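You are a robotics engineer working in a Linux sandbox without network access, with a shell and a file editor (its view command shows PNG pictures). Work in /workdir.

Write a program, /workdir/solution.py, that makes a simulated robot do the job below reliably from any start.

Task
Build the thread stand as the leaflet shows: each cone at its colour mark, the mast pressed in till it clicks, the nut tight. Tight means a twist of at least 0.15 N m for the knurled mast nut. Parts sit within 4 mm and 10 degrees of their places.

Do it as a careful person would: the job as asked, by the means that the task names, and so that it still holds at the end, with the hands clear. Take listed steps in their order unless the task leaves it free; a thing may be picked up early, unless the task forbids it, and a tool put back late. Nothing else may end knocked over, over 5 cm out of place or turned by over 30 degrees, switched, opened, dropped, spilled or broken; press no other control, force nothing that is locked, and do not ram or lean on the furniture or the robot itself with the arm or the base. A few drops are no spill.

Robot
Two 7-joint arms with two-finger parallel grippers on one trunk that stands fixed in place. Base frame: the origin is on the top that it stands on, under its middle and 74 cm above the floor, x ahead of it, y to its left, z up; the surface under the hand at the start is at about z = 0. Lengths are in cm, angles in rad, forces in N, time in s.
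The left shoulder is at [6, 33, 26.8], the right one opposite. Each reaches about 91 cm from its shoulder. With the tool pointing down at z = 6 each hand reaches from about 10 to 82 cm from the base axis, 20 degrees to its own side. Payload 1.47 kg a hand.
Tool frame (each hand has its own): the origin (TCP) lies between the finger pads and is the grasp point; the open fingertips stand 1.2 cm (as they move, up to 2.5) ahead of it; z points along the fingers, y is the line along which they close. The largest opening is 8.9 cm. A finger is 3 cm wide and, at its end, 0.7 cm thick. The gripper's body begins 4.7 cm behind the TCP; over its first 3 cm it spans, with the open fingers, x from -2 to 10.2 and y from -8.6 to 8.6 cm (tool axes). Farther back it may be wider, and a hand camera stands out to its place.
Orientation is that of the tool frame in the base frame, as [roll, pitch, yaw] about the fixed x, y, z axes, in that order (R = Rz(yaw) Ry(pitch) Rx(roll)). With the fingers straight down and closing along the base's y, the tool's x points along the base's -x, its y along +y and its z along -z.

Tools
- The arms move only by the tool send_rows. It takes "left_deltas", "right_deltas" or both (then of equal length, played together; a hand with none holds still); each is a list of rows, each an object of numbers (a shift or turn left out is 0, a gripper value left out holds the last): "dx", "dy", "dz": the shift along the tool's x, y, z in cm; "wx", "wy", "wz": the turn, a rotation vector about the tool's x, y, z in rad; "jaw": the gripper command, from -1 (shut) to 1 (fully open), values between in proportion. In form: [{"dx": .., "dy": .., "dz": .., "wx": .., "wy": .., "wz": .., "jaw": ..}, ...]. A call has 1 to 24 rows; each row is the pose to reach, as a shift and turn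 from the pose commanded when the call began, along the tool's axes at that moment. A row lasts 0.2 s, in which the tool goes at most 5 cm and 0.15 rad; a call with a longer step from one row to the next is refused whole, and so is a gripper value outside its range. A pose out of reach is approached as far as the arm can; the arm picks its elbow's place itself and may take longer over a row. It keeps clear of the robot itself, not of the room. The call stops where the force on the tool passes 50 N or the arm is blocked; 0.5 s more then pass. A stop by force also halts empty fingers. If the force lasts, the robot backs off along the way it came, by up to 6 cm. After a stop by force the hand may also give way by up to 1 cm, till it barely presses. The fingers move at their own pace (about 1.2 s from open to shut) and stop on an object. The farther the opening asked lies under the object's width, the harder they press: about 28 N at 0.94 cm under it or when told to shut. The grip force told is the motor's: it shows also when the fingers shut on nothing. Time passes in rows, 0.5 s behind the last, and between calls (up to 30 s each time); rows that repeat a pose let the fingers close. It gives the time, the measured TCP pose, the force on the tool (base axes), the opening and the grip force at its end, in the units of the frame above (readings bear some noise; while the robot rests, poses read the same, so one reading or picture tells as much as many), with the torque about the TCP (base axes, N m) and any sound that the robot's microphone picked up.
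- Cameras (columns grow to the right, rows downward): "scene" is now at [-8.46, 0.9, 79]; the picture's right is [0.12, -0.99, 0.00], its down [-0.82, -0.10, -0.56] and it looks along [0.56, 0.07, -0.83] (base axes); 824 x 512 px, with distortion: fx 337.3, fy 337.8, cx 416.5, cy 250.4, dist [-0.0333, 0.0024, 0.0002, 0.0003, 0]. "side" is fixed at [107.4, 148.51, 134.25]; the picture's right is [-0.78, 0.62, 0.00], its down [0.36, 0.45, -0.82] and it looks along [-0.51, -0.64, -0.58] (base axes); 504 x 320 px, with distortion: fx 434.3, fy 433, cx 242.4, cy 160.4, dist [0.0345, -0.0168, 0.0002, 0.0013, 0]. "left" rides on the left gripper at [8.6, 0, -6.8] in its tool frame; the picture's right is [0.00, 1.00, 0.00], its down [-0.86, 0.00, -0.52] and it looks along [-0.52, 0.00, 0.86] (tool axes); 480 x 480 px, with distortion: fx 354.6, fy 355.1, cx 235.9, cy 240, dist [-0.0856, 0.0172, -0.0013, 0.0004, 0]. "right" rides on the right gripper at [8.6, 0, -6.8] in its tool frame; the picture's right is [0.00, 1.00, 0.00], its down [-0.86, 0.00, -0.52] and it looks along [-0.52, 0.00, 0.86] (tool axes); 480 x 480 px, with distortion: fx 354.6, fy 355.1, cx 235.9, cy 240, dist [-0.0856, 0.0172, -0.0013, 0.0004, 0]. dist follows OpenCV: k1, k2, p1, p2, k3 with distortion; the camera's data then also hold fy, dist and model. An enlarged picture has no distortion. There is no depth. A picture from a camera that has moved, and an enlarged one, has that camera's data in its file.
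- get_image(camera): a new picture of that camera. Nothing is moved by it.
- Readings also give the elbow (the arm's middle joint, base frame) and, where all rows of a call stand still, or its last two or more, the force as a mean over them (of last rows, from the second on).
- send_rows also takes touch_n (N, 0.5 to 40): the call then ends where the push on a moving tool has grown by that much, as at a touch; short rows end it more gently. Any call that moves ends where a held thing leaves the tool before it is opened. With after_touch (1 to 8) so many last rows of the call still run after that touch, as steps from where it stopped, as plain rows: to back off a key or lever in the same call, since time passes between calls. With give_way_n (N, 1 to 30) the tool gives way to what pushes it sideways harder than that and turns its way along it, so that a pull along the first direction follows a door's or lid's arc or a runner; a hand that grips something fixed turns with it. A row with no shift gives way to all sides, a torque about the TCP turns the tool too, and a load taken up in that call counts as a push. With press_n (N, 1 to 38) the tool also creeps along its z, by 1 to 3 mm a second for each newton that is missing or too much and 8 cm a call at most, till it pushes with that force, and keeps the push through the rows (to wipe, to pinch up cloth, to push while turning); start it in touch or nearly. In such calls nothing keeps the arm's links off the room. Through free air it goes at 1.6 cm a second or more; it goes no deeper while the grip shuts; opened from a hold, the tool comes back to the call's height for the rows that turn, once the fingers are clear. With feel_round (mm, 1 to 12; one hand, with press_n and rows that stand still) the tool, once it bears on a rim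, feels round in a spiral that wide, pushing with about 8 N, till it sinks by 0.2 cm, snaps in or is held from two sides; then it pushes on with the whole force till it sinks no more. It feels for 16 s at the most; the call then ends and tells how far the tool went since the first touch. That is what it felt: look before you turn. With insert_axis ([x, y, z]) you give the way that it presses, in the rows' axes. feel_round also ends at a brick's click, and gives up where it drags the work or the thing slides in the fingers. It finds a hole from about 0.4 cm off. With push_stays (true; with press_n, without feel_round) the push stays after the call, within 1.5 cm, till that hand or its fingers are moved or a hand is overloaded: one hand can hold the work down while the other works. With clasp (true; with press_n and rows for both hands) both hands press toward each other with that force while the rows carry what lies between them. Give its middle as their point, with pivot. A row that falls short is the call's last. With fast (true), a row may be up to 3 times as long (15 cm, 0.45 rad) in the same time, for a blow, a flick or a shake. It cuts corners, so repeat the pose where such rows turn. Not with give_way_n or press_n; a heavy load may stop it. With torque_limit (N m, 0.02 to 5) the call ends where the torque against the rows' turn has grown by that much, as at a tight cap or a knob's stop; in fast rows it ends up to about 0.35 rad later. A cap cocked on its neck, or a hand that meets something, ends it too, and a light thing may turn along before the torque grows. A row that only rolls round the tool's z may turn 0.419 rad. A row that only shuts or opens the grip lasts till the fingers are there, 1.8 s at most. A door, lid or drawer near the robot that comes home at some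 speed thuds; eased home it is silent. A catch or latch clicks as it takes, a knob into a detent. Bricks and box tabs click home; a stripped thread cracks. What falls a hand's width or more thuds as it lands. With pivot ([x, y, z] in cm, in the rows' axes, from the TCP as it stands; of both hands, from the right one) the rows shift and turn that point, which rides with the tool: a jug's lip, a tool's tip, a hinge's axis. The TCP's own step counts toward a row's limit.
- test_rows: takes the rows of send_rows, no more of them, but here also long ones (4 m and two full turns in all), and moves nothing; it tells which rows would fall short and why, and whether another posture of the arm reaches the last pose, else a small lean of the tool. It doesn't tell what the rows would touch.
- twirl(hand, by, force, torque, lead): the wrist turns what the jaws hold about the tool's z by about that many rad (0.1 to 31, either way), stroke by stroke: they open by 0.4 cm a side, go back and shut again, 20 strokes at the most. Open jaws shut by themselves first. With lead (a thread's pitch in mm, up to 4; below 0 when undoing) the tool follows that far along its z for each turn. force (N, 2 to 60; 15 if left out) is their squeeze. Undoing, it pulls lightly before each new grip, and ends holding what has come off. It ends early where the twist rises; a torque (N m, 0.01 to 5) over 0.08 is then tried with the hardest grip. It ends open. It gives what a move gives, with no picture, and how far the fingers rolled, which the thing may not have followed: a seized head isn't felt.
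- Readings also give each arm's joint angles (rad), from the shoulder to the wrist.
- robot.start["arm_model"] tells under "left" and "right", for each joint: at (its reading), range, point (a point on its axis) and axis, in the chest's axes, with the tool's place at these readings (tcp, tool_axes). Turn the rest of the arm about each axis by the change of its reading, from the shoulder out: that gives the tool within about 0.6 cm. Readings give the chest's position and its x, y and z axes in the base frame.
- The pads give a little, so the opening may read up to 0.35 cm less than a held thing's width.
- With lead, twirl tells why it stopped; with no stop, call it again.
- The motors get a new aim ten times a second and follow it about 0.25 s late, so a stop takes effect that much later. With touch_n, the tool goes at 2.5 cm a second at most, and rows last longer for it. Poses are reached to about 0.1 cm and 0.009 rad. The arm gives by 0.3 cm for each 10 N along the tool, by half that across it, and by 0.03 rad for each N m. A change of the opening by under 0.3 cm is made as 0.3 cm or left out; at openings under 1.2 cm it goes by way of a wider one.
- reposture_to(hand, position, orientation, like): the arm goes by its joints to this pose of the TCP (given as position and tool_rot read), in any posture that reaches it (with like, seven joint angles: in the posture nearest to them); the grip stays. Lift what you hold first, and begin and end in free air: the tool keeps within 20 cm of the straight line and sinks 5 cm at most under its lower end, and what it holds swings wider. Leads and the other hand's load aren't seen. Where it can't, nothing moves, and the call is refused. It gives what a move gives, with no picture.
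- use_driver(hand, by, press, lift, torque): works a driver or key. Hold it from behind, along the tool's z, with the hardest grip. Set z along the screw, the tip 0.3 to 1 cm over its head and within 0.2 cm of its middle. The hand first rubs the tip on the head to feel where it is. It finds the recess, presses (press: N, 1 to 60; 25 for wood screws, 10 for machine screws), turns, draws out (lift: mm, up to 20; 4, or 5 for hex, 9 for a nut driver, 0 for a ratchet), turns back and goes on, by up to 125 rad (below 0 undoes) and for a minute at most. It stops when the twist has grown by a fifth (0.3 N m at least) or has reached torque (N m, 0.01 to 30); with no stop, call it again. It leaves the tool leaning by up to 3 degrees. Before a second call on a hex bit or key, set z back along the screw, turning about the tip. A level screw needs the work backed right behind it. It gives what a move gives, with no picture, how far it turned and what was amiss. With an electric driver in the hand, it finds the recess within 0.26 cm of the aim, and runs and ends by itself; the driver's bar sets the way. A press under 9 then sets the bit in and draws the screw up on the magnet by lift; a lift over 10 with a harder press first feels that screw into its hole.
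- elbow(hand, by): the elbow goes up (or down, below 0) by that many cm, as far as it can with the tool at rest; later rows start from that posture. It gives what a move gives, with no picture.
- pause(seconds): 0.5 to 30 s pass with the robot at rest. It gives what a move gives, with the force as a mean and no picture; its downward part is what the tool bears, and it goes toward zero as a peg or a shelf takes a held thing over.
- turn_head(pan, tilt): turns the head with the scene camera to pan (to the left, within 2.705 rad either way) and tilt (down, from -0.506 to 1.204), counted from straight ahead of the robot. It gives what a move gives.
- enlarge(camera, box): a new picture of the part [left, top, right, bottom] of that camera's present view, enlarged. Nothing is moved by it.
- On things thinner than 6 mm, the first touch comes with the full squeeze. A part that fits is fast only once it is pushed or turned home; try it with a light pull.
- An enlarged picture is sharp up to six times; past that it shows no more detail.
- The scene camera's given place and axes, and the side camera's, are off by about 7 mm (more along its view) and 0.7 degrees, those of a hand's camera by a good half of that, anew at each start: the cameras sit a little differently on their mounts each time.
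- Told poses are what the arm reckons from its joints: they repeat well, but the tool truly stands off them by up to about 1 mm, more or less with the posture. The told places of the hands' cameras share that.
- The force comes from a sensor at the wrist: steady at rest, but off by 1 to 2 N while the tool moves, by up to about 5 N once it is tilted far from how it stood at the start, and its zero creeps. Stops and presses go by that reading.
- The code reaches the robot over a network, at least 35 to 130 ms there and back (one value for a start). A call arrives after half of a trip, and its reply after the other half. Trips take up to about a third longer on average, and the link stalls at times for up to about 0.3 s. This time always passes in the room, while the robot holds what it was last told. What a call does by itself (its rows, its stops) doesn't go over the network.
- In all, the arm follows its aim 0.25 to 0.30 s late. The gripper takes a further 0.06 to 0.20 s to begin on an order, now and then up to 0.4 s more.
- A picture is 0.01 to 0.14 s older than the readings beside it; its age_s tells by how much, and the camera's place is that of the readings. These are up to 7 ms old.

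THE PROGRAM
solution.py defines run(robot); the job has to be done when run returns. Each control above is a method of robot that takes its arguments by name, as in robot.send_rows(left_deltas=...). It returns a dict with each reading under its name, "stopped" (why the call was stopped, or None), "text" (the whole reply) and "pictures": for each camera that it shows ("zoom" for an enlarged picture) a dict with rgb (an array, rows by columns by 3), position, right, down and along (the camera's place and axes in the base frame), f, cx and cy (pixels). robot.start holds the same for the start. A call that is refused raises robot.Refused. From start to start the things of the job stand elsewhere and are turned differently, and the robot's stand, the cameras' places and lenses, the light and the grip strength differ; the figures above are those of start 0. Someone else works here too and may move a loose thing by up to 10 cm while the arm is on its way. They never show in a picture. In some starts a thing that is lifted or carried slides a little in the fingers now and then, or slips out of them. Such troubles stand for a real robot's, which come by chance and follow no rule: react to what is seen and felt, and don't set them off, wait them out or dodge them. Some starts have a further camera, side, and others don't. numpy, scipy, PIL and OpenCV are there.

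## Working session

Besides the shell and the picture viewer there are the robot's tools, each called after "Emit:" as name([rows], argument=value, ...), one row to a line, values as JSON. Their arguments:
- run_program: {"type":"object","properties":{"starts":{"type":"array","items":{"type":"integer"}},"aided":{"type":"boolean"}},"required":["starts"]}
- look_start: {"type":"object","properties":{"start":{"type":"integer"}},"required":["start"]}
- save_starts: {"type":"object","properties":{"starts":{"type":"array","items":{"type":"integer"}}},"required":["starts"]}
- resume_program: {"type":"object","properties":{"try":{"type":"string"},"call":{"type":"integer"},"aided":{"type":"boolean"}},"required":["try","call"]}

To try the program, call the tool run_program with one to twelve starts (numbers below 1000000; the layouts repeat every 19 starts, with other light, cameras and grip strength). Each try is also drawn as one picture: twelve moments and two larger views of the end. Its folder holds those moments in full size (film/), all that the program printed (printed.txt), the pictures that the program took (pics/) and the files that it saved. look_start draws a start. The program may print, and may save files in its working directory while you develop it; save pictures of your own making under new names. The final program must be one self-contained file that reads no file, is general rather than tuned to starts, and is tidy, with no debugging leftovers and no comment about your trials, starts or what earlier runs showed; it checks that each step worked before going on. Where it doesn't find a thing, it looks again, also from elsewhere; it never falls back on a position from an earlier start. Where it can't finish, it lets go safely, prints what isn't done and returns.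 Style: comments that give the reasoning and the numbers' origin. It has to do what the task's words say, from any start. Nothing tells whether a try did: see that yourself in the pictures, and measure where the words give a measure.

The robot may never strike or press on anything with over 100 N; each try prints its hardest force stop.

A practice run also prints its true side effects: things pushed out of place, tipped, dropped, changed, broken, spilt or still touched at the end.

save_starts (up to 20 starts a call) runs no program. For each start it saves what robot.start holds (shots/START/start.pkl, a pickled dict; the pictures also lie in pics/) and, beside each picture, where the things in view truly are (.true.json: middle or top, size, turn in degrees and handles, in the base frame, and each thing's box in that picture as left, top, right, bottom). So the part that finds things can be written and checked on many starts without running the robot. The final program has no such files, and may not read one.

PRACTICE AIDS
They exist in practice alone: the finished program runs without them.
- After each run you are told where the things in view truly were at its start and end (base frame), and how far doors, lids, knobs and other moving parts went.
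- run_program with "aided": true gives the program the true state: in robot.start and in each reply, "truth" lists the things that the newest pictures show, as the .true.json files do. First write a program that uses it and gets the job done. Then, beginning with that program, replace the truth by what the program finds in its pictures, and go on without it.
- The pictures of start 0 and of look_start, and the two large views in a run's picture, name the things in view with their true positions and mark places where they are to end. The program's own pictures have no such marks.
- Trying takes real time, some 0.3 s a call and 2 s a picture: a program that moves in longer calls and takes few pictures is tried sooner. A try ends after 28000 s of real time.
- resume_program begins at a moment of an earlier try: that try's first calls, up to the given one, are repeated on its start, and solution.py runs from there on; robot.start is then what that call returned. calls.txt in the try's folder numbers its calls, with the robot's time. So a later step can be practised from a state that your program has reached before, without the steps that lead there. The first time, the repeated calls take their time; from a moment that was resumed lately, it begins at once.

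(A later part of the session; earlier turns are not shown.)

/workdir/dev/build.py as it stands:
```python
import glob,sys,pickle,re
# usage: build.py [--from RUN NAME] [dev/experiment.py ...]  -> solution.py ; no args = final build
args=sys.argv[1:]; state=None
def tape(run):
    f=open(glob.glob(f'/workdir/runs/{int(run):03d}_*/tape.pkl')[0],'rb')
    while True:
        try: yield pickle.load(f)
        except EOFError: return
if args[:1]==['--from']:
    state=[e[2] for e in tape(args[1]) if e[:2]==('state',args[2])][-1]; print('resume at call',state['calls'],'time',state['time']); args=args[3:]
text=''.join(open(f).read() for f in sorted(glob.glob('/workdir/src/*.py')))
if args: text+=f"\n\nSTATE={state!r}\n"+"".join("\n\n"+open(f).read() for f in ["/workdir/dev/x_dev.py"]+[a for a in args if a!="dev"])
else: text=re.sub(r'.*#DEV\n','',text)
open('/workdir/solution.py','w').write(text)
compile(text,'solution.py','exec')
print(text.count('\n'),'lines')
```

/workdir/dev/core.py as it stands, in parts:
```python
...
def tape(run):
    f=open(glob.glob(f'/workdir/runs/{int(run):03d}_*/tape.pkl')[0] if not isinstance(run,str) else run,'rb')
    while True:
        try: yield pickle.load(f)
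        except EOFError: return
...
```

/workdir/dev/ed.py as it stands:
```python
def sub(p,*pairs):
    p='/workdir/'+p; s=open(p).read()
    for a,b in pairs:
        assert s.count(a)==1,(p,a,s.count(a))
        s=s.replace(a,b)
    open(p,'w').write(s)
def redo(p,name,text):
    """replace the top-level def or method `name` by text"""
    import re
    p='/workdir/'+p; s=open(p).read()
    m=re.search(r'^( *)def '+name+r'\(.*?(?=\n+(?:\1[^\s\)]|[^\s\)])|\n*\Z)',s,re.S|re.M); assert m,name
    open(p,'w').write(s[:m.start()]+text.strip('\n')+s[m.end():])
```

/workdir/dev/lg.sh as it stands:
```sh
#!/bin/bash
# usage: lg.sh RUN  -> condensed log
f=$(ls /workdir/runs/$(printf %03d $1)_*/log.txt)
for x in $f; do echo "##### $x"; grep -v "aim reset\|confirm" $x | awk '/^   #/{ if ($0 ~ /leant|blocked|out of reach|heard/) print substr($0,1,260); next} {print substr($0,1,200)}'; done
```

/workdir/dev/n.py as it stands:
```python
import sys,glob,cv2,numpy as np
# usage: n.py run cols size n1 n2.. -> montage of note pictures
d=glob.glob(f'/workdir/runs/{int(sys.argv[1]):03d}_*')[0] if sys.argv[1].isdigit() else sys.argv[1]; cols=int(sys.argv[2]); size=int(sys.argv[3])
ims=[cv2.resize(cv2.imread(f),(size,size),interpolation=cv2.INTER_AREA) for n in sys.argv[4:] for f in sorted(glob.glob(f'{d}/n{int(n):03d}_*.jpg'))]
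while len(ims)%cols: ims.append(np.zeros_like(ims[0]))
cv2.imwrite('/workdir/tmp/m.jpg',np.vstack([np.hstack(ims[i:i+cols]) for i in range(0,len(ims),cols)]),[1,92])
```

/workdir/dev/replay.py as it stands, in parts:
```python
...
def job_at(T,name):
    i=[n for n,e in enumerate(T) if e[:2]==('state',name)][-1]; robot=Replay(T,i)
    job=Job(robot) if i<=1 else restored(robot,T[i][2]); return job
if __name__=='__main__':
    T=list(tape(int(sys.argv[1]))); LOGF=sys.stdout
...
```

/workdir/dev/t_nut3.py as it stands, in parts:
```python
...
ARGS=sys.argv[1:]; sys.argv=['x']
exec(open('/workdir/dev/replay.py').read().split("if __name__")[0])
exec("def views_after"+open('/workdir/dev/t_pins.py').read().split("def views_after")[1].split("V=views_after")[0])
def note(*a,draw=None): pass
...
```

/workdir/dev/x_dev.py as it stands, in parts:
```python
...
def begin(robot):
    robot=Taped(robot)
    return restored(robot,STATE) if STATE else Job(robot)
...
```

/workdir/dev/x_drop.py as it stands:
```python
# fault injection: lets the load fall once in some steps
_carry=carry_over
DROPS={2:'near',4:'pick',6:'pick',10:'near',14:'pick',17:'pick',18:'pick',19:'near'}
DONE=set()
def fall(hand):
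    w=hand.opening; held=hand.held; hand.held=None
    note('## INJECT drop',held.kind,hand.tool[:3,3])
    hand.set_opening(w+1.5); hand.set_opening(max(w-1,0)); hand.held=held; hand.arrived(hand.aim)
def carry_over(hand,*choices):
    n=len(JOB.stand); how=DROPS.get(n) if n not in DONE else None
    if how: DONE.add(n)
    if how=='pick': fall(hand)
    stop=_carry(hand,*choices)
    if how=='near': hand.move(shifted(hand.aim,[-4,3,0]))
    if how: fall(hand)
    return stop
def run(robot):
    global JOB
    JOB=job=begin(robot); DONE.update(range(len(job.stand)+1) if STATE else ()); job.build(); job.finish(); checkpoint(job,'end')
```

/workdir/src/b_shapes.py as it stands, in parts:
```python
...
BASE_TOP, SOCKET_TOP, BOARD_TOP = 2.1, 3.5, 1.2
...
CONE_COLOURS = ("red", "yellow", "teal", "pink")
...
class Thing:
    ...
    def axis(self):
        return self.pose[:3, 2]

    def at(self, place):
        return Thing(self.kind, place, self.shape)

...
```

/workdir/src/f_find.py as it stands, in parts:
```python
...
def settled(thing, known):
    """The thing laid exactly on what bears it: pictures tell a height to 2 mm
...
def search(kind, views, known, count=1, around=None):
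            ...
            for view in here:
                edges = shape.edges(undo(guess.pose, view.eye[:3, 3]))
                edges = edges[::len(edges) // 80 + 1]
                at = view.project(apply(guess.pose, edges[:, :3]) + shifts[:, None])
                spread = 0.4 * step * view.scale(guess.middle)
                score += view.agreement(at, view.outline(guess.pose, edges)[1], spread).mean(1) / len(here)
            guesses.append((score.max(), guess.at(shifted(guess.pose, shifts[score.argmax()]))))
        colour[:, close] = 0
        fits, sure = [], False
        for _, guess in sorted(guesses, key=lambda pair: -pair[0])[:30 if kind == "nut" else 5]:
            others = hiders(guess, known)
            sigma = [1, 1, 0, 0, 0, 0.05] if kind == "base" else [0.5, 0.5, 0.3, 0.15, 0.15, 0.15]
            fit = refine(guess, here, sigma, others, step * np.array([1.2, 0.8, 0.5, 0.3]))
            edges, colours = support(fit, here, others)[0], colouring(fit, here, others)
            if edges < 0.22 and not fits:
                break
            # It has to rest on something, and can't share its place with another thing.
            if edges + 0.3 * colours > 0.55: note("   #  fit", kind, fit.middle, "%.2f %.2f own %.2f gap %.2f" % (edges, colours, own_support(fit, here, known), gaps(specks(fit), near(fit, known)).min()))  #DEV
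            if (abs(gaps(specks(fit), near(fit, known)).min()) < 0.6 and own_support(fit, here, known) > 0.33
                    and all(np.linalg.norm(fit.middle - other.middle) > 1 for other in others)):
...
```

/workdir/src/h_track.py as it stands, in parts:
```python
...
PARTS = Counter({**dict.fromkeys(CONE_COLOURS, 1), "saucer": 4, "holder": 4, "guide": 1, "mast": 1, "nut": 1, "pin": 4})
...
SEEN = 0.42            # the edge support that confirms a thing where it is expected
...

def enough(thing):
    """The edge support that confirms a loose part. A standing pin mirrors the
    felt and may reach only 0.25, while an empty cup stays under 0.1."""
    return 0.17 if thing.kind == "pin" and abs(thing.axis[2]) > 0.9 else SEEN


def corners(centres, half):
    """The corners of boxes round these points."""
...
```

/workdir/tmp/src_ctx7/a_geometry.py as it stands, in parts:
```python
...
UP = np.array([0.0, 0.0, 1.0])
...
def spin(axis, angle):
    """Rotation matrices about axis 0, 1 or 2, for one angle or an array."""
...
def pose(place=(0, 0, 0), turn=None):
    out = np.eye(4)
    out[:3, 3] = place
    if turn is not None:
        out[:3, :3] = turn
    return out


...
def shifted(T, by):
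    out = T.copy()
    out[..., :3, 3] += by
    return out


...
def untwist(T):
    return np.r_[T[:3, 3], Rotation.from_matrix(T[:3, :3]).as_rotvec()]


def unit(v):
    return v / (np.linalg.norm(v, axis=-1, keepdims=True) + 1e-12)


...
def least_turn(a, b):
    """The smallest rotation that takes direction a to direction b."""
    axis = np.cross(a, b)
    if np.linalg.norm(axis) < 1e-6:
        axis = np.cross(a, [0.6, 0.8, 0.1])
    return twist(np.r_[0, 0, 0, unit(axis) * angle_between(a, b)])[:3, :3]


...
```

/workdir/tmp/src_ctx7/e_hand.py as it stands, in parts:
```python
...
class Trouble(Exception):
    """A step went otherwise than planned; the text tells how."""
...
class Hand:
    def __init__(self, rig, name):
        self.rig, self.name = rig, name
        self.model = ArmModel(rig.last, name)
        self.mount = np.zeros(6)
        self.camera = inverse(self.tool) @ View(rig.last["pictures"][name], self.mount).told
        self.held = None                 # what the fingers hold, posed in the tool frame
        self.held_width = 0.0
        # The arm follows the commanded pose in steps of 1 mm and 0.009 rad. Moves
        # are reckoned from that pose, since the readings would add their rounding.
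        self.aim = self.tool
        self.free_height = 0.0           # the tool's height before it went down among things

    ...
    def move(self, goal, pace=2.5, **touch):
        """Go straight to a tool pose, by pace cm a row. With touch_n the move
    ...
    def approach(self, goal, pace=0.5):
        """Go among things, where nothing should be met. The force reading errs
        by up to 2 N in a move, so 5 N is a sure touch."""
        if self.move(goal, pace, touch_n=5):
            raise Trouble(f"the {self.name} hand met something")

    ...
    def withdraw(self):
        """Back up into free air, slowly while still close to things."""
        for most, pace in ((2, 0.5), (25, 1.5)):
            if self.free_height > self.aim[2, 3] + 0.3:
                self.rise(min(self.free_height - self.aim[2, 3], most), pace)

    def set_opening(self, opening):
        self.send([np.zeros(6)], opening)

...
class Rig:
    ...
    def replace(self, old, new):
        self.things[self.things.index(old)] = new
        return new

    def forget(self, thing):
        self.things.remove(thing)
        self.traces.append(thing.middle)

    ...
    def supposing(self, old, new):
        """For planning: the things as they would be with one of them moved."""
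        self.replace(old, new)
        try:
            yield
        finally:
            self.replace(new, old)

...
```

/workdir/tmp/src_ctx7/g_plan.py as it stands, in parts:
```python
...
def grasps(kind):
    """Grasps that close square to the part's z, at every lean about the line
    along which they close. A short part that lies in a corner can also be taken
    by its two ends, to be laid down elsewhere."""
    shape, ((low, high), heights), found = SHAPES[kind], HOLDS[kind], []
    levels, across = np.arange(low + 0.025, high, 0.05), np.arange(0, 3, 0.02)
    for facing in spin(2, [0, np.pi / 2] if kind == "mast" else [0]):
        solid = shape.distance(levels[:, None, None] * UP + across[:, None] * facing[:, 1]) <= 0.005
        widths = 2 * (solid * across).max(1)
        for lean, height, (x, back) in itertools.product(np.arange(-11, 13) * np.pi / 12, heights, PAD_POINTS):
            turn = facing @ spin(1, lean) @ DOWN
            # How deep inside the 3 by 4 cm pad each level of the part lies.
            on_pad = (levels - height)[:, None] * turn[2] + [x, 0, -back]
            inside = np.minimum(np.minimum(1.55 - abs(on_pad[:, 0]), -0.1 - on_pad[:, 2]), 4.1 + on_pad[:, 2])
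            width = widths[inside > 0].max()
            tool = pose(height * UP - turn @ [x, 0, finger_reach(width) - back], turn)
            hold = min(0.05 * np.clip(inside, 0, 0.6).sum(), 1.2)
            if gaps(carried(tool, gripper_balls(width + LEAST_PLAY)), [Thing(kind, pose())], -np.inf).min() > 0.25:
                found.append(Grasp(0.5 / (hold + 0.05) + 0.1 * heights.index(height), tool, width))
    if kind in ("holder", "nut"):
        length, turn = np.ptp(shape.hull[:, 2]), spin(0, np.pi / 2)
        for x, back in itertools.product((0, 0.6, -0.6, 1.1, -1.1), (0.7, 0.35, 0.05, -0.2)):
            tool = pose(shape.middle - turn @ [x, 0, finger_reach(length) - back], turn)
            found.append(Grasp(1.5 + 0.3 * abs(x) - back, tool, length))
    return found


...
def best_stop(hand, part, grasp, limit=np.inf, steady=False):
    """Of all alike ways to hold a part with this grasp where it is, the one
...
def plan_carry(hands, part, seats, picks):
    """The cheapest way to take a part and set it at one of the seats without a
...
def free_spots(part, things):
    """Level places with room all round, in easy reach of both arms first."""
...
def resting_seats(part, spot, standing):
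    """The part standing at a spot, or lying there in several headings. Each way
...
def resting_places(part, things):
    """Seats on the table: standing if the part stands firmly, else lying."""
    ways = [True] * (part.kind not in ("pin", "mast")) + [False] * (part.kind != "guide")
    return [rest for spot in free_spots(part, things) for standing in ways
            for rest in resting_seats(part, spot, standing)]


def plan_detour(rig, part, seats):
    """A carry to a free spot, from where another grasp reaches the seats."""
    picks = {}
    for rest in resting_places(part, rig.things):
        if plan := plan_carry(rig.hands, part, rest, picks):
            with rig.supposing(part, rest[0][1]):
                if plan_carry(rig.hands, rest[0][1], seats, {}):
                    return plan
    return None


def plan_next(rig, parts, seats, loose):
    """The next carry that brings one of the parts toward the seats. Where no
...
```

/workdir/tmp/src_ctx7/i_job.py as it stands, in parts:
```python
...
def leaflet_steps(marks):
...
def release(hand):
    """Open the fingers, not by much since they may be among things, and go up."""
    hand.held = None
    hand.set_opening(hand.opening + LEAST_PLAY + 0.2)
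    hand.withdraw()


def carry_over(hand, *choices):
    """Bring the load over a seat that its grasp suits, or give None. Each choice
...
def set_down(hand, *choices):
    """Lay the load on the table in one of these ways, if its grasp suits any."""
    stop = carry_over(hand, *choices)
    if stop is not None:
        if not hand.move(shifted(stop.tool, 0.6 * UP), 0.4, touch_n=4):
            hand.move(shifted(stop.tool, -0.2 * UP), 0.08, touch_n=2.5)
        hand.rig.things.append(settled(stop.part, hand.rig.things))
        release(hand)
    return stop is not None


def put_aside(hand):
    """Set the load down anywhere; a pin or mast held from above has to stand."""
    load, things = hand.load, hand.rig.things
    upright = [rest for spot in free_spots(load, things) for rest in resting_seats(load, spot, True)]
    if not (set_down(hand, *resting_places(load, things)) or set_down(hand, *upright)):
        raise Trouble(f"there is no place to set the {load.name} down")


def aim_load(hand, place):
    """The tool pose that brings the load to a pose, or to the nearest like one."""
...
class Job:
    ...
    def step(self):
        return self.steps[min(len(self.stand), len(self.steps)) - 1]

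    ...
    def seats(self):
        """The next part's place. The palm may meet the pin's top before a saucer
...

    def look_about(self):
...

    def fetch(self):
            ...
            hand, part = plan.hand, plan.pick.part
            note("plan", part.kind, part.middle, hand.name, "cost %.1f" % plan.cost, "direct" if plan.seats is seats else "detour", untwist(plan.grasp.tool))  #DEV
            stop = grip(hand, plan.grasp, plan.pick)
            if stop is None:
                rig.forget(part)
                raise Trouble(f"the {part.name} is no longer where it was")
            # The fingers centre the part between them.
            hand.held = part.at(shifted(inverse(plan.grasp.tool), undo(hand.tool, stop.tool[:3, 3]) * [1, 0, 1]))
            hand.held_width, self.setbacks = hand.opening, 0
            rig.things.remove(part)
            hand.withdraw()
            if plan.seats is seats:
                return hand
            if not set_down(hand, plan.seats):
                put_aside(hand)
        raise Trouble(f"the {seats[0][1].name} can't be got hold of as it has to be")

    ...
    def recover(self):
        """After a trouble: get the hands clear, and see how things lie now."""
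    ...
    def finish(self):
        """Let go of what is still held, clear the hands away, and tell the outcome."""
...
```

```bash
cd /workdir && export OMP_NUM_THREADS=1 && cat > /tmp/e.py <<'E'
exec(open('/workdir/dev/ed.py').read())
sub('src/f_find.py',('''        fits, sure = [], False
        for _, guess in sorted(guesses, key=lambda pair: -pair[0])[:30 if kind == "nut" else 5]:
''','''        fits, sure = [], False
        # A nut's grooves can pass for its rims at this coarse stage, so all its lies are fitted.
        for _, guess in sorted(guesses, key=lambda pair: -pair[0])[:None if kind == "nut" else 5]:
'''))
redo('src/h_track.py','enough','''
def enough(thing):
    """The edge support that confirms a loose part. A standing pin mirrors the
    felt and may reach only 0.25, a lying nut with its grooves 0.35, while an
    empty cup or the bare table stays under 0.1."""
    return {("pin", True): 0.17, ("nut", False): 0.27}.get((thing.kind, abs(thing.axis[2]) > 0.9), SEEN)
''')
sub('src/g_plan.py',('''    along which they close. A short part that lies in a corner can also be taken
    by its two ends, to be laid down elsewhere."""''','''    along which they close. A short part that lies in a corner or on its edge
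    can also be taken by its two faces, to be laid down otherwise."""'''),
('''    if kind in ("holder", "nut"):''','''    if kind in ("holder", "nut", "guide"):'''),
('''def plan_detour(rig, part, seats):
    """A carry to a free spot, from where another grasp reaches the seats."""
    picks = {}
''','''def plan_detour(rig, part, seats):
    """A carry to a free spot, from where another grasp reaches the seats. The
    guide, if it stands on its edge, is tilted where it is and falls eyelets up."""
    picks = {}
    if part.kind == "guide" and abs(part.axis[2]) < 0.5:
        tilt = pose(part.middle, least_turn(part.axis, unit(part.axis + UP))) @ pose(-part.middle)
        with rig.supposing(part, part.at(shifted(part.pose, -10 * UP))):
            return plan_carry(rig.hands, part, [(0.0, part.at(tilt @ part.pose))], picks)
'''))
sub('src/i_job.py',('''        hand.rig.things.append(settled(stop.part, hand.rig.things))
        release(hand)
''','''        hand.rig.things.append(settled(stop.part, hand.rig.things))
        if 0.3 < stop.part.axis[2] < 0.9:       # it is meant to fall over, and has to be sought then
            hand.rig.forget(hand.rig.things[-1])
        release(hand)
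'''))
E
python3 /tmp/e.py; cat > /tmp/t.py <<'E'
import sys
sys.argv=['x']
exec(open('/workdir/dev/replay.py').read().split("if __name__")[0])
LOGF=sys.stdout
T=list(tape(26)); job=job_at(T,'18f2'); rig=job.rig
g=[t for t in rig.things if t.kind=='guide']; loose=[t for t in rig.things if t.kind in PARTS and t not in job.stand]
t0=time.time(); p=plan_next(rig,g,job.seats(),loose); print(time.time()-t0, p and (p.cost,p.hand.name,untwist(p.grasp.tool),p.grasp.width,p.pick.tool,p.seats[0][1].axis))
# on edge on the bare table / board
for place in ((45,22,BOARD_TOP+1.1),(42,48,1.1),(45,-35,BOARD_TOP+1.1)):
  for yaw in (0,1,2):
    x=rig.replace(g[0],g[0].at(pose(place,spin(2,yaw)@spin(0,np.pi/2))@pose((0,0,-.5)))); g=[x]
    p=plan_next(rig,g,job.seats(),[]); print(place,yaw,p and (round(p.cost,1),p.hand.name,untwist(p.grasp.tool)))
E
python3 /tmp/t.py
```

```text
1.15464186668396 (1.8706564011024533, 'left', array([0.  , 1.79, 0.5 , 1.57, 0.  , 0.  ]), 1.0, array([[ 0.  ,  1.  ,  0.  , 56.66],
       [ 1.  , -0.  ,  0.  , 24.24],
       [ 0.  ,  0.  , -1.  ,  5.09],
       [ 0.  ,  0.  ,  0.  ,  1.  ]]), array([ 0.71, -0.  ,  0.71]))
(45, 22, 2.3) 0 (2.5, 'left', array([0.  , 2.69, 0.5 , 1.57, 0.  , 0.  ]))
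(45, 22, 2.3) 1 (2.9, 'left', array([0.  , 2.69, 0.5 , 1.57, 0.  , 0.  ]))
(45, 22, 2.3) 2 (3.3, 'left', array([0.  , 2.69, 0.5 , 1.57, 0.  , 0.  ]))
(42, 48, 1.1) 0 (2.8, 'left', array([0.  , 2.69, 0.5 , 1.57, 0.  , 0.  ]))
(42, 48, 1.1) 1 (2.6, 'left', array([0.  , 2.69, 0.5 , 1.57, 0.  , 0.  ]))
(42, 48, 1.1) 2 (4.2, 'left', array([0.6 , 2.69, 0.5 , 1.57, 0.  , 0.  ]))
(45, -35, 2.3) 0 (2.4, 'right', array([0.  , 2.69, 0.5 , 1.57, 0.  , 0.  ]))
(45, -35, 2.3) 1 (3.5, 'right', array([0.  , 2.69, 0.5 , 1.57, 0.  , 0.  ]))
(45, -35, 2.3) 2 (3.8, 'right', array([0.  , 2.69, 0.5 , 1.57, 0.  , 0.  ]))
```

```bash
cd /workdir && export OMP_NUM_THREADS=1 && cat > /tmp/e.py <<'E'
exec(open('/workdir/dev/ed.py').read())
sub('src/g_plan.py',('''        for x, back in itertools.product((0, 0.6, -0.6, 1.1, -1.1), (0.7, 0.35, 0.05, -0.2)):
''','''        # Fingers that reach far under a tilted guide would right it again as they leave.
        backs = (-0.3,) if kind == "guide" else (0.7, 0.35, 0.05, -0.2)
        for x, back in itertools.product((0, 0.6, -0.6, 1.1, -1.1), backs):
'''))
E
python3 /tmp/e.py; python3 /tmp/t.py | head -8; python3 dev/build.py --from 26 18f2 dev/x_drop.py
```

```text
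0.42542219161987305 (2.8629381179391586, 'left', array([0.  , 2.79, 0.5 , 1.57, 0.  , 0.  ]), 1.0, array([[ 0.  ,  1.  ,  0.  , 56.66],
       [ 1.  , -0.  ,  0.  , 24.24],
       [ 0.  ,  0.  , -1.  ,  6.09],
       [ 0.  ,  0.  ,  0.  ,  1.  ]]), array([ 0.71, -0.  ,  0.71]))
(45, 22, 2.3) 0 (2.6, 'left', array([0.  , 2.79, 0.5 , 1.57, 0.  , 0.  ]))
(45, 22, 2.3) 1 (3.0, 'left', array([0.  , 2.79, 0.5 , 1.57, 0.  , 0.  ]))
(45, 22, 2.3) 2 (3.4, 'left', array([0.  , 2.79, 0.5 , 1.57, 0.  , 0.  ]))
(42, 48, 1.1) 0 (2.9, 'left', array([0.  , 2.79, 0.5 , 1.57, 0.  , 0.  ]))
resume at call 787 time 1540.2
2369 lines
```

```bash
cd /workdir && grep -n "1540\.\|1539\.\|1541\." runs/026*/calls.txt | cut -c1-150; grep -c REFUSED runs/026*/log.txt; grep REFUSED runs/026*/log.txt | cut -c1-300
```

```text
785:785 1539.0 s reposture_to
786:786 1540.2 s pause
787:787 1540.2 s get_image
3
   REFUSED reposture_to it found no way there; nothing moved
   REFUSED reposture_to it found no way there; nothing moved
   REFUSED reposture_to it found no way there; nothing moved
```

Emit:
resume_program(try="026_start36", call=787)

```text
start 36: the program ran to its end; ended at 1658 s after 72 calls; force stops 0; side effects: cone bar is still touched; picture: runs/027_start36/film.png
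truly, at the start (base frame, cm): thread stand base middle [49.5, -6.8, 1.8], turned 14.0 degrees; spool pin middle [35.4, -45.5, 5.7], turned 86.0 degrees; white cone saucer middle [54.5, -49.4, 1.8], turned 89.0 degrees; black cone holder middle [45.4, -44.5, 2.9], turned 139.0 degrees; red thread cone middle [38.0, 27.3, 5.3], turned 90.0 degrees; spool pin middle [35.8, -39.1, 5.7], turned 86.0 degrees; white cone saucer middle [62.6, -42.2, 1.4], turned -66.0 degrees; black cone holder middle [40.0, -40.8, 2.9], turned 13.0 degrees; yellow thread cone middle [37.7, 12.1, 5.3], turned 145.0 degrees; spool pin middle [36.2, -32.7, 5.7], turned 86.0 degrees; white cone saucer middle [54.7, -26.6, 1.8], turned -18.0 degrees; black cone holder middle [34.8, -52.5, 1.1], turned -159.0 degrees; teal thread cone middle [48.5, 34.1, 5.3], turned -4.0 degrees; spool pin middle [36.6, -26.3, 5.7], turned 86.0 degrees; white cone saucer middle [45.3, -28.2, 1.8], turned -35.0 degrees; black cone holder middle [40.1, -44.8, 2.9], turned 84.0 degrees
truly, at the end (base frame, cm): thread stand base middle [49.5, -6.8, 1.8], turned 14.0 degrees; spool pin middle [38.7, -9.0, 5.3], turned 119.0 degrees; white cone saucer middle [44.9, -7.4, 3.5], turned 106.0 degrees; black cone holder middle [30.1, -9.5, 1.1], turned 118.0 degrees; red thread cone middle [38.8, -9.0, 6.5], turned 45.0 degrees; spool pin middle [43.4, -6.0, 2.6], turned 12.0 degrees; white cone saucer middle [54.0, -5.2, 2.7], turned -77.0 degrees; black cone holder middle [38.8, -9.1, 4.1], turned 58.0 degrees; yellow thread cone middle [45.4, -7.3, 7.3], turned 73.0 degrees; spool pin middle [45.1, -7.4, 5.3], turned 116.0 degrees; white cone saucer middle [38.7, -9.0, 2.7], turned -5.0 degrees; black cone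 holder middle [54.0, -5.2, 4.1], turned -49.0 degrees; teal thread cone middle [53.9, -5.2, 6.5], turned -34.0 degrees; spool pin middle [53.9, -5.2, 5.3], turned 116.0 degrees; white cone saucer middle [43.6, -30.7, 1.8], turned -31.0 degrees; black cone holder middle [45.1, -7.4, 4.9], turned 104.0 degrees
Trouble: the guide is no longer where it was.
Trouble: the mast is not where it should be seen.
Trouble: the mast is not where it should be seen.
Trouble: the mast is not where it should be seen.
Trouble: there is no place to set the guide down.
Trouble: there is no place to set the guide down.
Trouble: there is no place to set the guide down.
Trouble: there is no place to set the guide down.
Not done: guide, nut, tightening the nut.
```

```bash
cd /workdir; dev/lg.sh 27 | cut -c1-220 | head -50; python3 dev/n.py 27 4 420 1 3 4 5
```

```text
##### /workdir/runs/027_start36/log.txt
== checkpoint 18f1 call 787 t 1536.5 cpu 2 real 1168
plan guide [56.66 24.24  3.3 ] left cost 2.9 detour [0.   2.79 0.5  1.57 0.   0.  ]
spot guide [56.47 24.51  3.3 ] [-0.19  0.27  0.  ] sup -0.01 0.83 [n1]
!! TROUBLE the guide is no longer where it was 
== checkpoint 18r1 call 791 t 1541.1 cpu 2 real 1172
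follow stand 0.82 [-0. -0. -0. -0.  0. -0.] [n2]
restock {'guide': 1} hints [array([60.08, 24.21,  2.61])] traces [array([56.66, 24.24,  3.3 ])]
  looked round [60.08 24.21  2.61] still missing {} [n3]
== checkpoint 18f2 call 805 t 1564.3 cpu 13 real 1199
plan guide [59.84 24.06  2.9 ] left cost 1.2 direct [0.   0.   2.   0.   3.14 0.  ]
spot guide [59.85 24.01  2.9 ] [ 0.01 -0.05  0.  ] sup 0.87 0.85 [n4]
grip 2.21 for 2.2 off [ 0.08 -0.4  -0.36]
  slide 0.82 0.83 [-0.31 -0.21  0.49 -0.13 -0.    0.  ]
gauge guide load [ 0.26 -0.2  -0.07 -0.29 -0.21 -0.17] base [-0.02 -0.37 -0.01] 0.01 play [-0.13 -0.18] scene [-0.22  0.46  0.55] sup [ 0.8   0.55  0.86  0.06  0.19  0.67  0.87  0.5   0.79  0.29 -0.06
!! TROUBLE the mast is not where it should be seen 
== checkpoint 18r2 call 820 t 1592.0 cpu 15 real 1223
follow stand 0.82 [-0. -0. -0.  0. -0.  0.] [n6]
restock {} hints [] traces []
== checkpoint 18f3 call 826 t 1598.0 cpu 21 real 1235
  slide 0.83 0.83 [ 0.35 -0.1   0.29  0.    0.   -0.  ]
gauge guide load [ 0.03 -0.08  0.29 -0.14 -0.28 -0.14] base [-0.23 -0.25  0.15] 0.01 play [-0.2  -0.09] scene [-0.08  0.37  0.37] sup [ 0.8   0.55  0.87  0.06  0.16  0.66  0.86  0.5   0.79  0.29 -0.08
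!! TROUBLE the mast is not where it should be seen 
== checkpoint 18r3 call 832 t 1611.0 cpu 23 real 1248
follow stand 0.82 [ 0. -0. -0.  0. -0.  0.] [n8]
restock {} hints [] traces []
== checkpoint 18f4 call 838 t 1618.5 cpu 29 real 1262
  slide 0.81 0.83 [-0.13 -0.16  0.39 -0.06 -0.    0.  ]
gauge guide load [ 0.12 -0.12  0.12 -0.29 -0.27 -0.11] base [ 0.3  -0.24 -0.08] -0.01 play [-0.12 -0.13] scene [-0.49  0.27  0.59] sup [ 0.79  0.55  0.86  0.06  0.17  0.65  0.86  0.5   0.79  0.29 -0.0
!! TROUBLE the mast is not where it should be seen 
== checkpoint 18r4 call 844 t 1632.4 cpu 31 real 1276
follow stand 0.82 [ 0.  0. -0. -0.  0. -0.] [n10]
restock {} hints [] traces []
== checkpoint 18f5 call 850 t 1638.5 cpu 38 real 1289
!! TROUBLE there is no place to set the guide down 
== checkpoint 18r5 call 850 t 1638.5 cpu 38 real 1289
follow stand 0.82 [-0.  0.  0. -0.  0. -0.] [n11]
restock {} hints [] traces []
== checkpoint 18f6 call 853 t 1638.5 cpu 44 real 1302
!! TROUBLE there is no place to set the guide down 
== checkpoint 18r6 call 853 t 1638.5 cpu 44 real 1302
follow stand 0.82 [ 0. -0. -0.  0. -0.  0.] [n12]
restock {} hints [] traces []
== checkpoint 18f7 call 856 t 1638.5 cpu 50 real 1314
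!! TROUBLE there is no place to set the guide down 
== checkpoint 18r7 call 856 t 1638.5 cpu 50 real 1314
follow stand 0.83 [ 0.  0.  0. -0.  0. -0.] [n13]
restock {} hints [] traces []
== checkpoint end call 859 t 1638.5 cpu 55 real 1324
```

View /workdir/tmp/m.jpg

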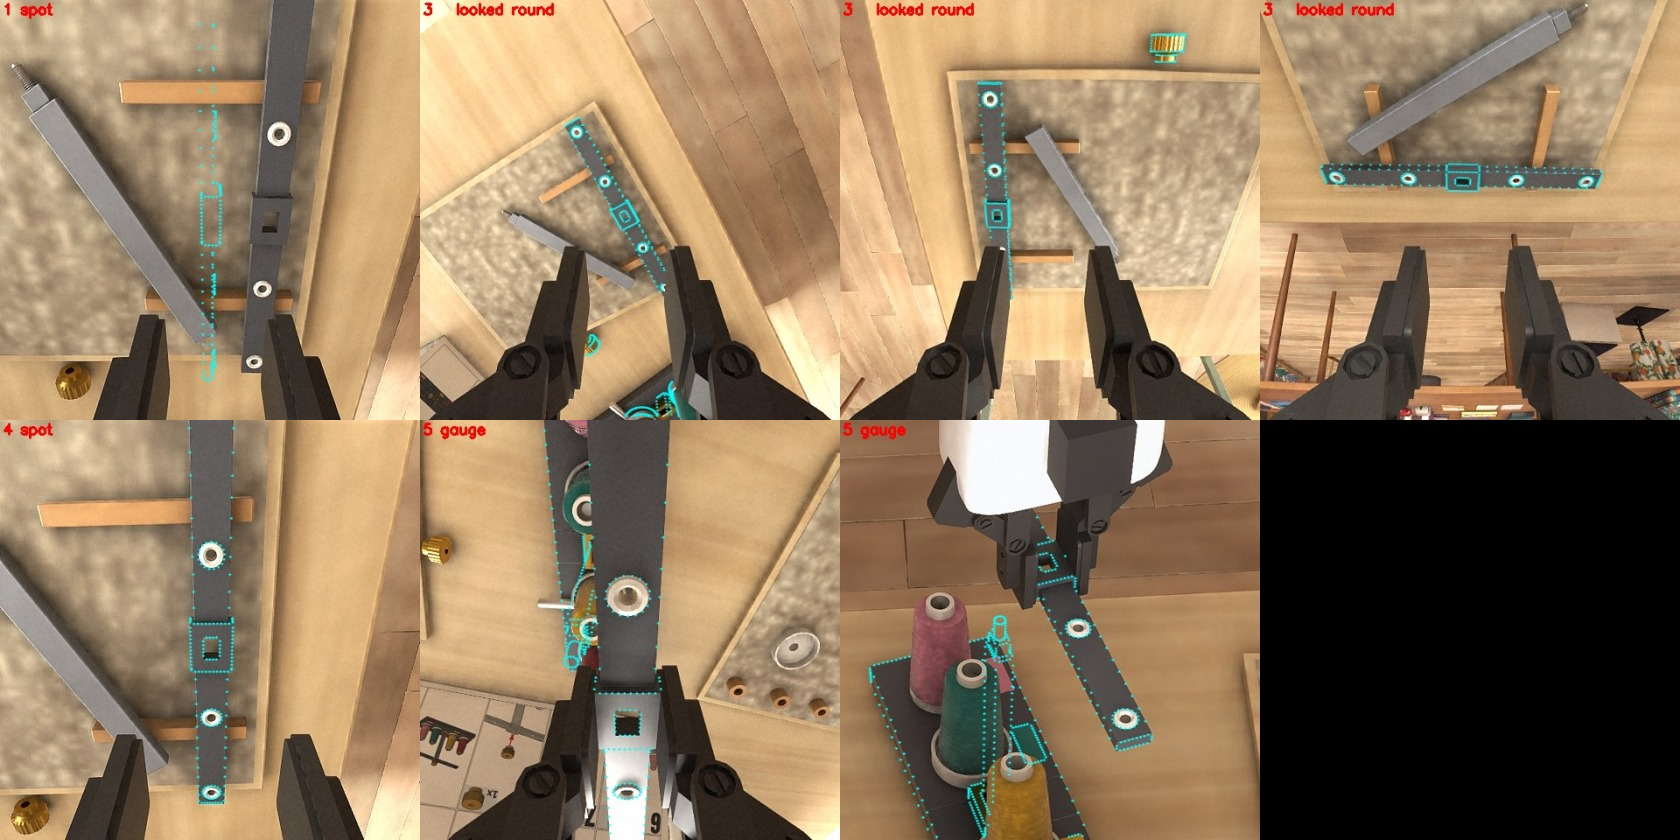

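```bash
cd /workdir && export OMP_NUM_THREADS=1 && cat > /tmp/e.py <<'E'
exec(open('/workdir/dev/ed.py').read())
redo('src/i_job.py','put_aside','''
def put_aside(hand):
    """Set the load down at a free spot, where a pin held from above has to
    stand, or else back where it was taken from."""
    load, things = hand.load, hand.rig.things
    upright = [rest for spot in free_spots(load, things) for rest in resting_seats(load, spot, True)]
    if not set_down(hand, *resting_places(load, things), *upright * (load.kind == "pin"), [(0, hand.taken)]):
        raise Trouble(f"there is no place to set the {load.name} down")
''')
sub('src/i_job.py',('''            hand.held_width, self.setbacks = hand.opening, 0
''','''            hand.held_width, hand.taken, self.setbacks = hand.opening, part, 0
'''))
sub('src/e_hand.py',('''        self.held_width = 0.0
''','''        self.taken = None                # the same, as it lay before
        self.held_width = 0.0
'''))
E
python3 /tmp/e.py; cat > dev/x_guide.py <<'E'
# probe: stand the guide on its edge, let the program topple it; then fetch and put back mast and guide; then fetch the nut and set it down
def run(robot):
    job=begin(robot); rig=job.rig; job.look_about()
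    def attempt(f,*a):
        try: return f(*a)
        except Trouble as t: note('!! TROUBLE',t); print(t); job.recover()
    def goto(n): job.steps=[leaflet_steps(CONE_COLOURS)[n]]
    for n in (16,17):
        goto(n); note('== fetch',job.step.kind); h=attempt(job.fetch)
        if h and n==16: attempt(put_aside,h)
    if h:
        g=h.taken; up=pose(g.middle+0.6*UP,g.pose[:3,:3]@spin(0,1.3)@g.pose[:3,:3].T)@pose(-g.middle)@g.pose
        done=None
        for ang in (1.3,-1.3):
            for rise in (0.6,1.6,2.6,3.6):
                if done is None:
                    up=pose(g.middle+rise*UP,g.pose[:3,:3]@spin(0,ang)@g.pose[:3,:3].T)@pose(-g.middle)@g.pose
                    done=carry_over(h,[(0,g.at(up))]); note('edge',ang,rise,done and done.cost)
        if done:
            h.approach(done.tool); h.held=None; h.set_opening(3.4); h.move(h.aim@pose((0,0,-4)),0.5); h.withdraw(); rig.traces.append(g.middle); job.recover()
            note('guide now',[(t.middle,t.axis) for t in rig.things if t.kind=='guide'])
            for _ in range(3):
                h=attempt(job.fetch); note('guide now',[(t.middle,t.axis) for t in rig.things if t.kind=='guide'])
                if h: break
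        if h: attempt(put_aside,h)
    goto(18); note('== fetch nut'); h=attempt(job.fetch) or attempt(job.fetch)
    if h: attempt(put_aside,h)
    job.recover(); job.finish()
E
python3 dev/build.py dev dev/x_guide.py; python3 - <<'E'
import sys
sys.argv=['x']
exec(open('/workdir/dev/replay.py').read().split("if __name__")[0])
LOGF=sys.stdout
T=list(tape(26)); job=job_at(T,'1f1'); rig=job.rig
g=[t for t in rig.things if t.kind=='guide'][0]
for n in (16,17,18):
    job.steps=[leaflet_steps(CONE_COLOURS)[n]]; parts=[t for t in rig.things if t.kind==job.step.kind]
    p=plan_next(rig,parts,job.seats(),[]); print(n,p.cost,p.hand.name,p.seats[0][1].middle)
    if n==17: P=p
rig.things.remove(g)
for ang in (1.3,-1.3):
    for rise in (0.6,1.6,2.6,3.6):
        up=pose(g.middle+rise*UP,g.pose[:3,:3]@spin(0,ang)@g.pose[:3,:3].T)@pose(-g.middle)@g.pose
        s=best_stop(P.hand,g.at(up),P.grasp); print(ang,rise,s and s.cost)
E
```

```text
2380 lines
16 2.62047170616947 left [49.34 -6.24 10.17]
17 1.1921182951824145 left [49.33 -6.23 17.8 ]
18 2.4890398066025248 left [49.33 -6.23 19.9 ]
1.3 0.6 None
1.3 1.6 None
1.3 2.6 None
1.3 3.6 None
-1.3 0.6 None
-1.3 1.6 None
-1.3 2.6 None
-1.3 3.6 None
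```

```bash
cd /workdir && cat > dev/x_guide.py <<'E'
# probe: stand the guide on its edge, let the program topple it; fetch and put back mast and guide; fetch the nut and set it down
def run(robot):
    job=begin(robot); rig=job.rig; job.look_about()
    def attempt(f,*a):
        try: return f(*a)
        except Trouble as t: note('!! TROUBLE',t); print(t); job.recover()
    def goto(n): job.steps=[leaflet_steps(CONE_COLOURS)[n]]
    def now():
        g=[t for t in rig.things if t.kind=='guide']; note('guide now',[(t.middle,t.axis) for t in g]); return g and g[0].axis[2]
    goto(16); h=attempt(job.fetch)
    if h: attempt(put_aside,h)
    goto(17); home=[t for t in rig.things if t.kind=='guide'][0]; g=home.at(home.pose.copy()); edge=False
    for size in (1.15,1.3,1.05,1.22):
        h=attempt(job.fetch) or attempt(job.fetch)
        if not h: break
        done=None
        for rise in (0.6,1.6,2.6,3.6,4.6,5.6):
            for ang in (size,-size):
                if done is None:
                    up=pose(g.middle+rise*UP,g.pose[:3,:3]@spin(0,ang)@g.pose[:3,:3].T)@pose(-g.middle)@g.pose
                    done=carry_over(h,[(0,g.at(up))])
                    if done: note('edge',ang,rise,done.cost)
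        if not done: attempt(put_aside,h); continue
        h.approach(done.tool); h.held=None; h.set_opening(3.0); h.move(h.aim@pose((0,0,-2.5)),0.3); h.withdraw(); rig.traces.append(g.middle); job.recover()
        if abs(now())<0.5: edge=True; break
    if edge:
        for _ in range(3):
            h=attempt(job.fetch); now()
            if h: attempt(put_aside,h); break
    goto(18); note('== fetch nut'); h=attempt(job.fetch) or attempt(job.fetch)
    if h: attempt(put_aside,h)
    job.recover(); job.finish()
E
python3 dev/build.py dev dev/x_guide.py
```

```text
2384 lines
```

Emit:
run_program(starts=[13])

```text
start 13: the program ran to its end; ended at 342 s after 171 calls; force stops 0; side effects: none; picture: runs/028_start13/film.png
truly, at the start (base frame, cm): thread stand base middle [46.5, -1.2, 1.8], turned 3.0 degrees; spool pin middle [39.7, -47.4, 5.7], turned 92.0 degrees; white cone saucer middle [51.4, -36.4, 1.8], turned -54.0 degrees; black cone holder middle [52.8, -44.0, 2.9], turned 43.0 degrees; red thread cone middle [35.9, 22.6, 5.3], turned -167.0 degrees; spool pin middle [39.5, -41.0, 5.7], turned 92.0 degrees; white cone saucer middle [60.4, -38.5, 1.8], turned 177.0 degrees; black cone holder middle [44.0, -26.9, 2.9], turned 9.0 degrees; yellow thread cone middle [43.8, 12.1, 5.3], turned -47.0 degrees; spool pin middle [39.2, -34.6, 5.7], turned 92.0 degrees; white cone saucer middle [60.4, -28.4, 1.8], turned 92.0 degrees; black cone holder middle [58.5, -48.8, 2.9], turned -133.0 degrees; teal thread cone middle [42.7, 34.2, 5.3], turned 106.0 degrees; spool pin middle [38.9, -28.2, 5.7], turned 92.0 degrees; white cone saucer middle [52.7, -26.8, 1.8], turned 43.0 degrees; black cone holder middle [32.0, -43.2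, 1.1], turned 98.0 degrees
truly, at the end (base frame, cm): thread stand base middle [46.5, -1.2, 1.8], turned 3.0 degrees; spool pin middle [39.7, -47.4, 5.7], turned 92.0 degrees; white cone saucer middle [51.4, -36.4, 1.8], turned -54.0 degrees; black cone holder middle [52.8, -44.0, 2.9], turned 43.0 degrees; red thread cone middle [35.9, 22.6, 5.3], turned -167.0 degrees; spool pin middle [39.5, -41.0, 5.7], turned 92.0 degrees; white cone saucer middle [60.4, -38.5, 1.8], turned 177.0 degrees; black cone holder middle [44.0, -26.9, 2.9], turned 9.0 degrees; yellow thread cone middle [43.8, 12.1, 5.3], turned -47.0 degrees; spool pin middle [39.2, -34.6, 5.7], turned 92.0 degrees; white cone saucer middle [60.4, -28.4, 1.8], turned 92.0 degrees; black cone holder middle [58.5, -48.8, 2.9], turned -133.0 degrees; teal thread cone middle [42.7, 34.2, 5.3], turned 106.0 degrees; spool pin middle [38.9, -28.2, 5.7], turned 92.0 degrees; white cone saucer middle [52.7, -26.8, 1.8], turned 43.0 degrees; black cone holder middle [32.0, -43.2, 1.1], turned 98.0 degrees
no grasp brings the guide to its place
no grasp brings the guide to its place
Not done: nut, the mast's click, tightening the nut.
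```

```bash
cd /workdir; dev/lg.sh 28 | cut -c1-200 | head -60
```

```text
##### /workdir/runs/028_start13/log.txt
calibrated left 5 [ 1.02 -3.33 -1.   -1.58 -1.2  -0.99] [46.49 -1.25  1.9 ] (0.9328310716252961, 0.8269230769230769) [0.95, 0.96, 0.96, 0.95, 0.92] [n1]
calibrated right 5 [-0.39  2.42  3.08 -4.46  6.11  1.47] [46.48 -1.2   1.9 ] (0.8716844453366372, 0.8269230769230769) [0.94, 0.96, 0.98, 0.95, 0.94] [n2]
survey scene [-4.5  -1.36  1.04  0.62  1.37  4.95] missing Counter() [n3]
plan mast [53.92 27.41  2.9 ] left cost 2.3 direct [ 0.    1.43 13.32  1.58 -1.58  0.91]
spot mast [53.92 27.41  2.9 ] [-0. -0.  0.] sup 0.89 0.81 [n4]
grip 1.79 for 1.8 off [-0.33  0.11  0.21]
plan guide [59.54 28.66  2.9 ] left cost 1.1 direct [0.   0.   2.   0.   3.14 0.  ]
spot guide [59.51 28.56  2.9 ] [-0.03 -0.11  0.  ] sup 0.89 0.85 [n5]
grip 2.21 for 2.2 off [-0.03 -0.35  0.24]
edge -1.15 5.6 2.405578375437031
follow stand 0.95 [ 0.02 -0.01  0.   -0.   -0.   -0.  ] [n6]
restock {'guide': 1} hints [array([64.09, 29.92,  1.24])] traces [array([59.54, 28.66,  2.9 ])]
  looked round [64.09 29.92  1.24] still missing {} [n7]
guide now [(array([64.7, 30.1,  0.5]), array([0., 0., 1.]))]
!! TROUBLE no grasp brings the guide to its place
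follow stand 0.95 [ 0. -0.  0. -0. -0. -0.] [n8]
restock {'guide': 1} hints [array([64.07, 29.92,  1.26])] traces [array([64.7, 30.1,  0.5])]
  looked round [64.07 29.92  1.26] still missing {} [n9]
!! TROUBLE no grasp brings the guide to its place
follow stand 0.95 [-0.  0. -0. -0. -0.  0.] [n10]
restock {'guide': 1} hints [array([64.09, 29.92,  1.24])] traces [array([64.71, 30.09,  0.5 ])]
  looked round [64.09 29.92  1.24] still missing {} [n11]
== fetch nut
plan nut [53.11 11.76  1.28] left cost 2.5 direct [ 1.98  0.    1.54 -0.   -2.09 -0.  ]
spot nut [53.12 11.76  1.28] [ 0.01 -0.   -0.  ] sup 0.64 1.00 [n12]
grip 2.53 for 2.56 off [-0.1  -0.18 -0.01]
follow stand 0.95 [-0.  0. -0. -0. -0.  0.] [n13]
restock {} hints [] traces []
```

```bash
cd /workdir && python3 dev/n.py 28 3 500 7 12
```

```text
(no output)
```

View /workdir/tmp/m.jpg

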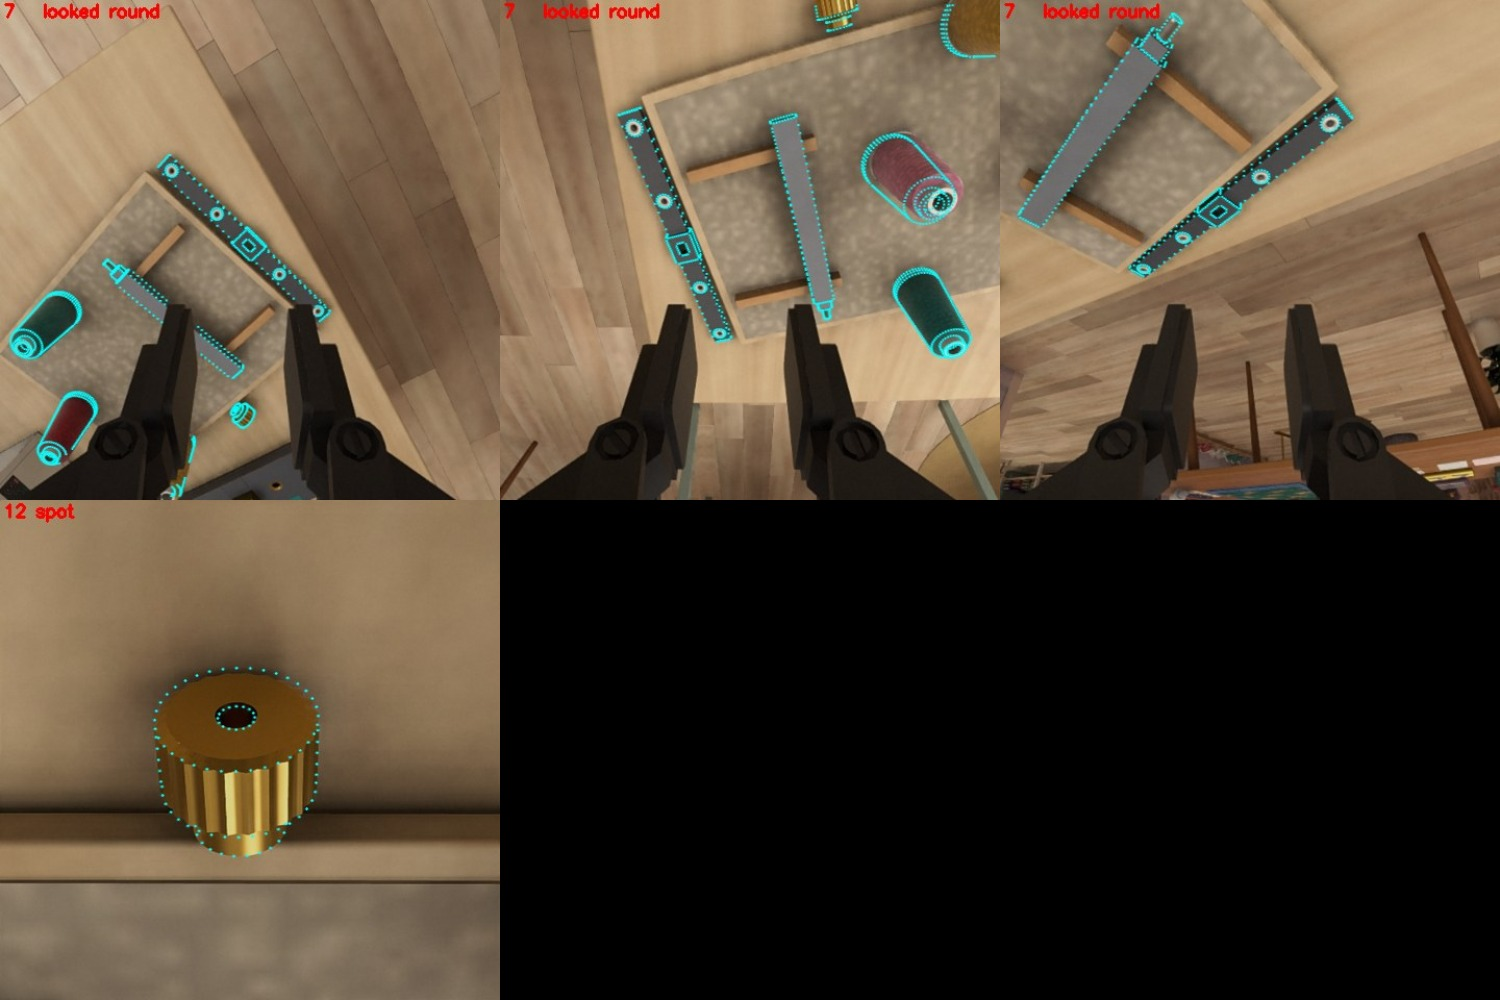

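```bash
cd /workdir; python3 dev/build.py dev
```

```text
2350 lines
```

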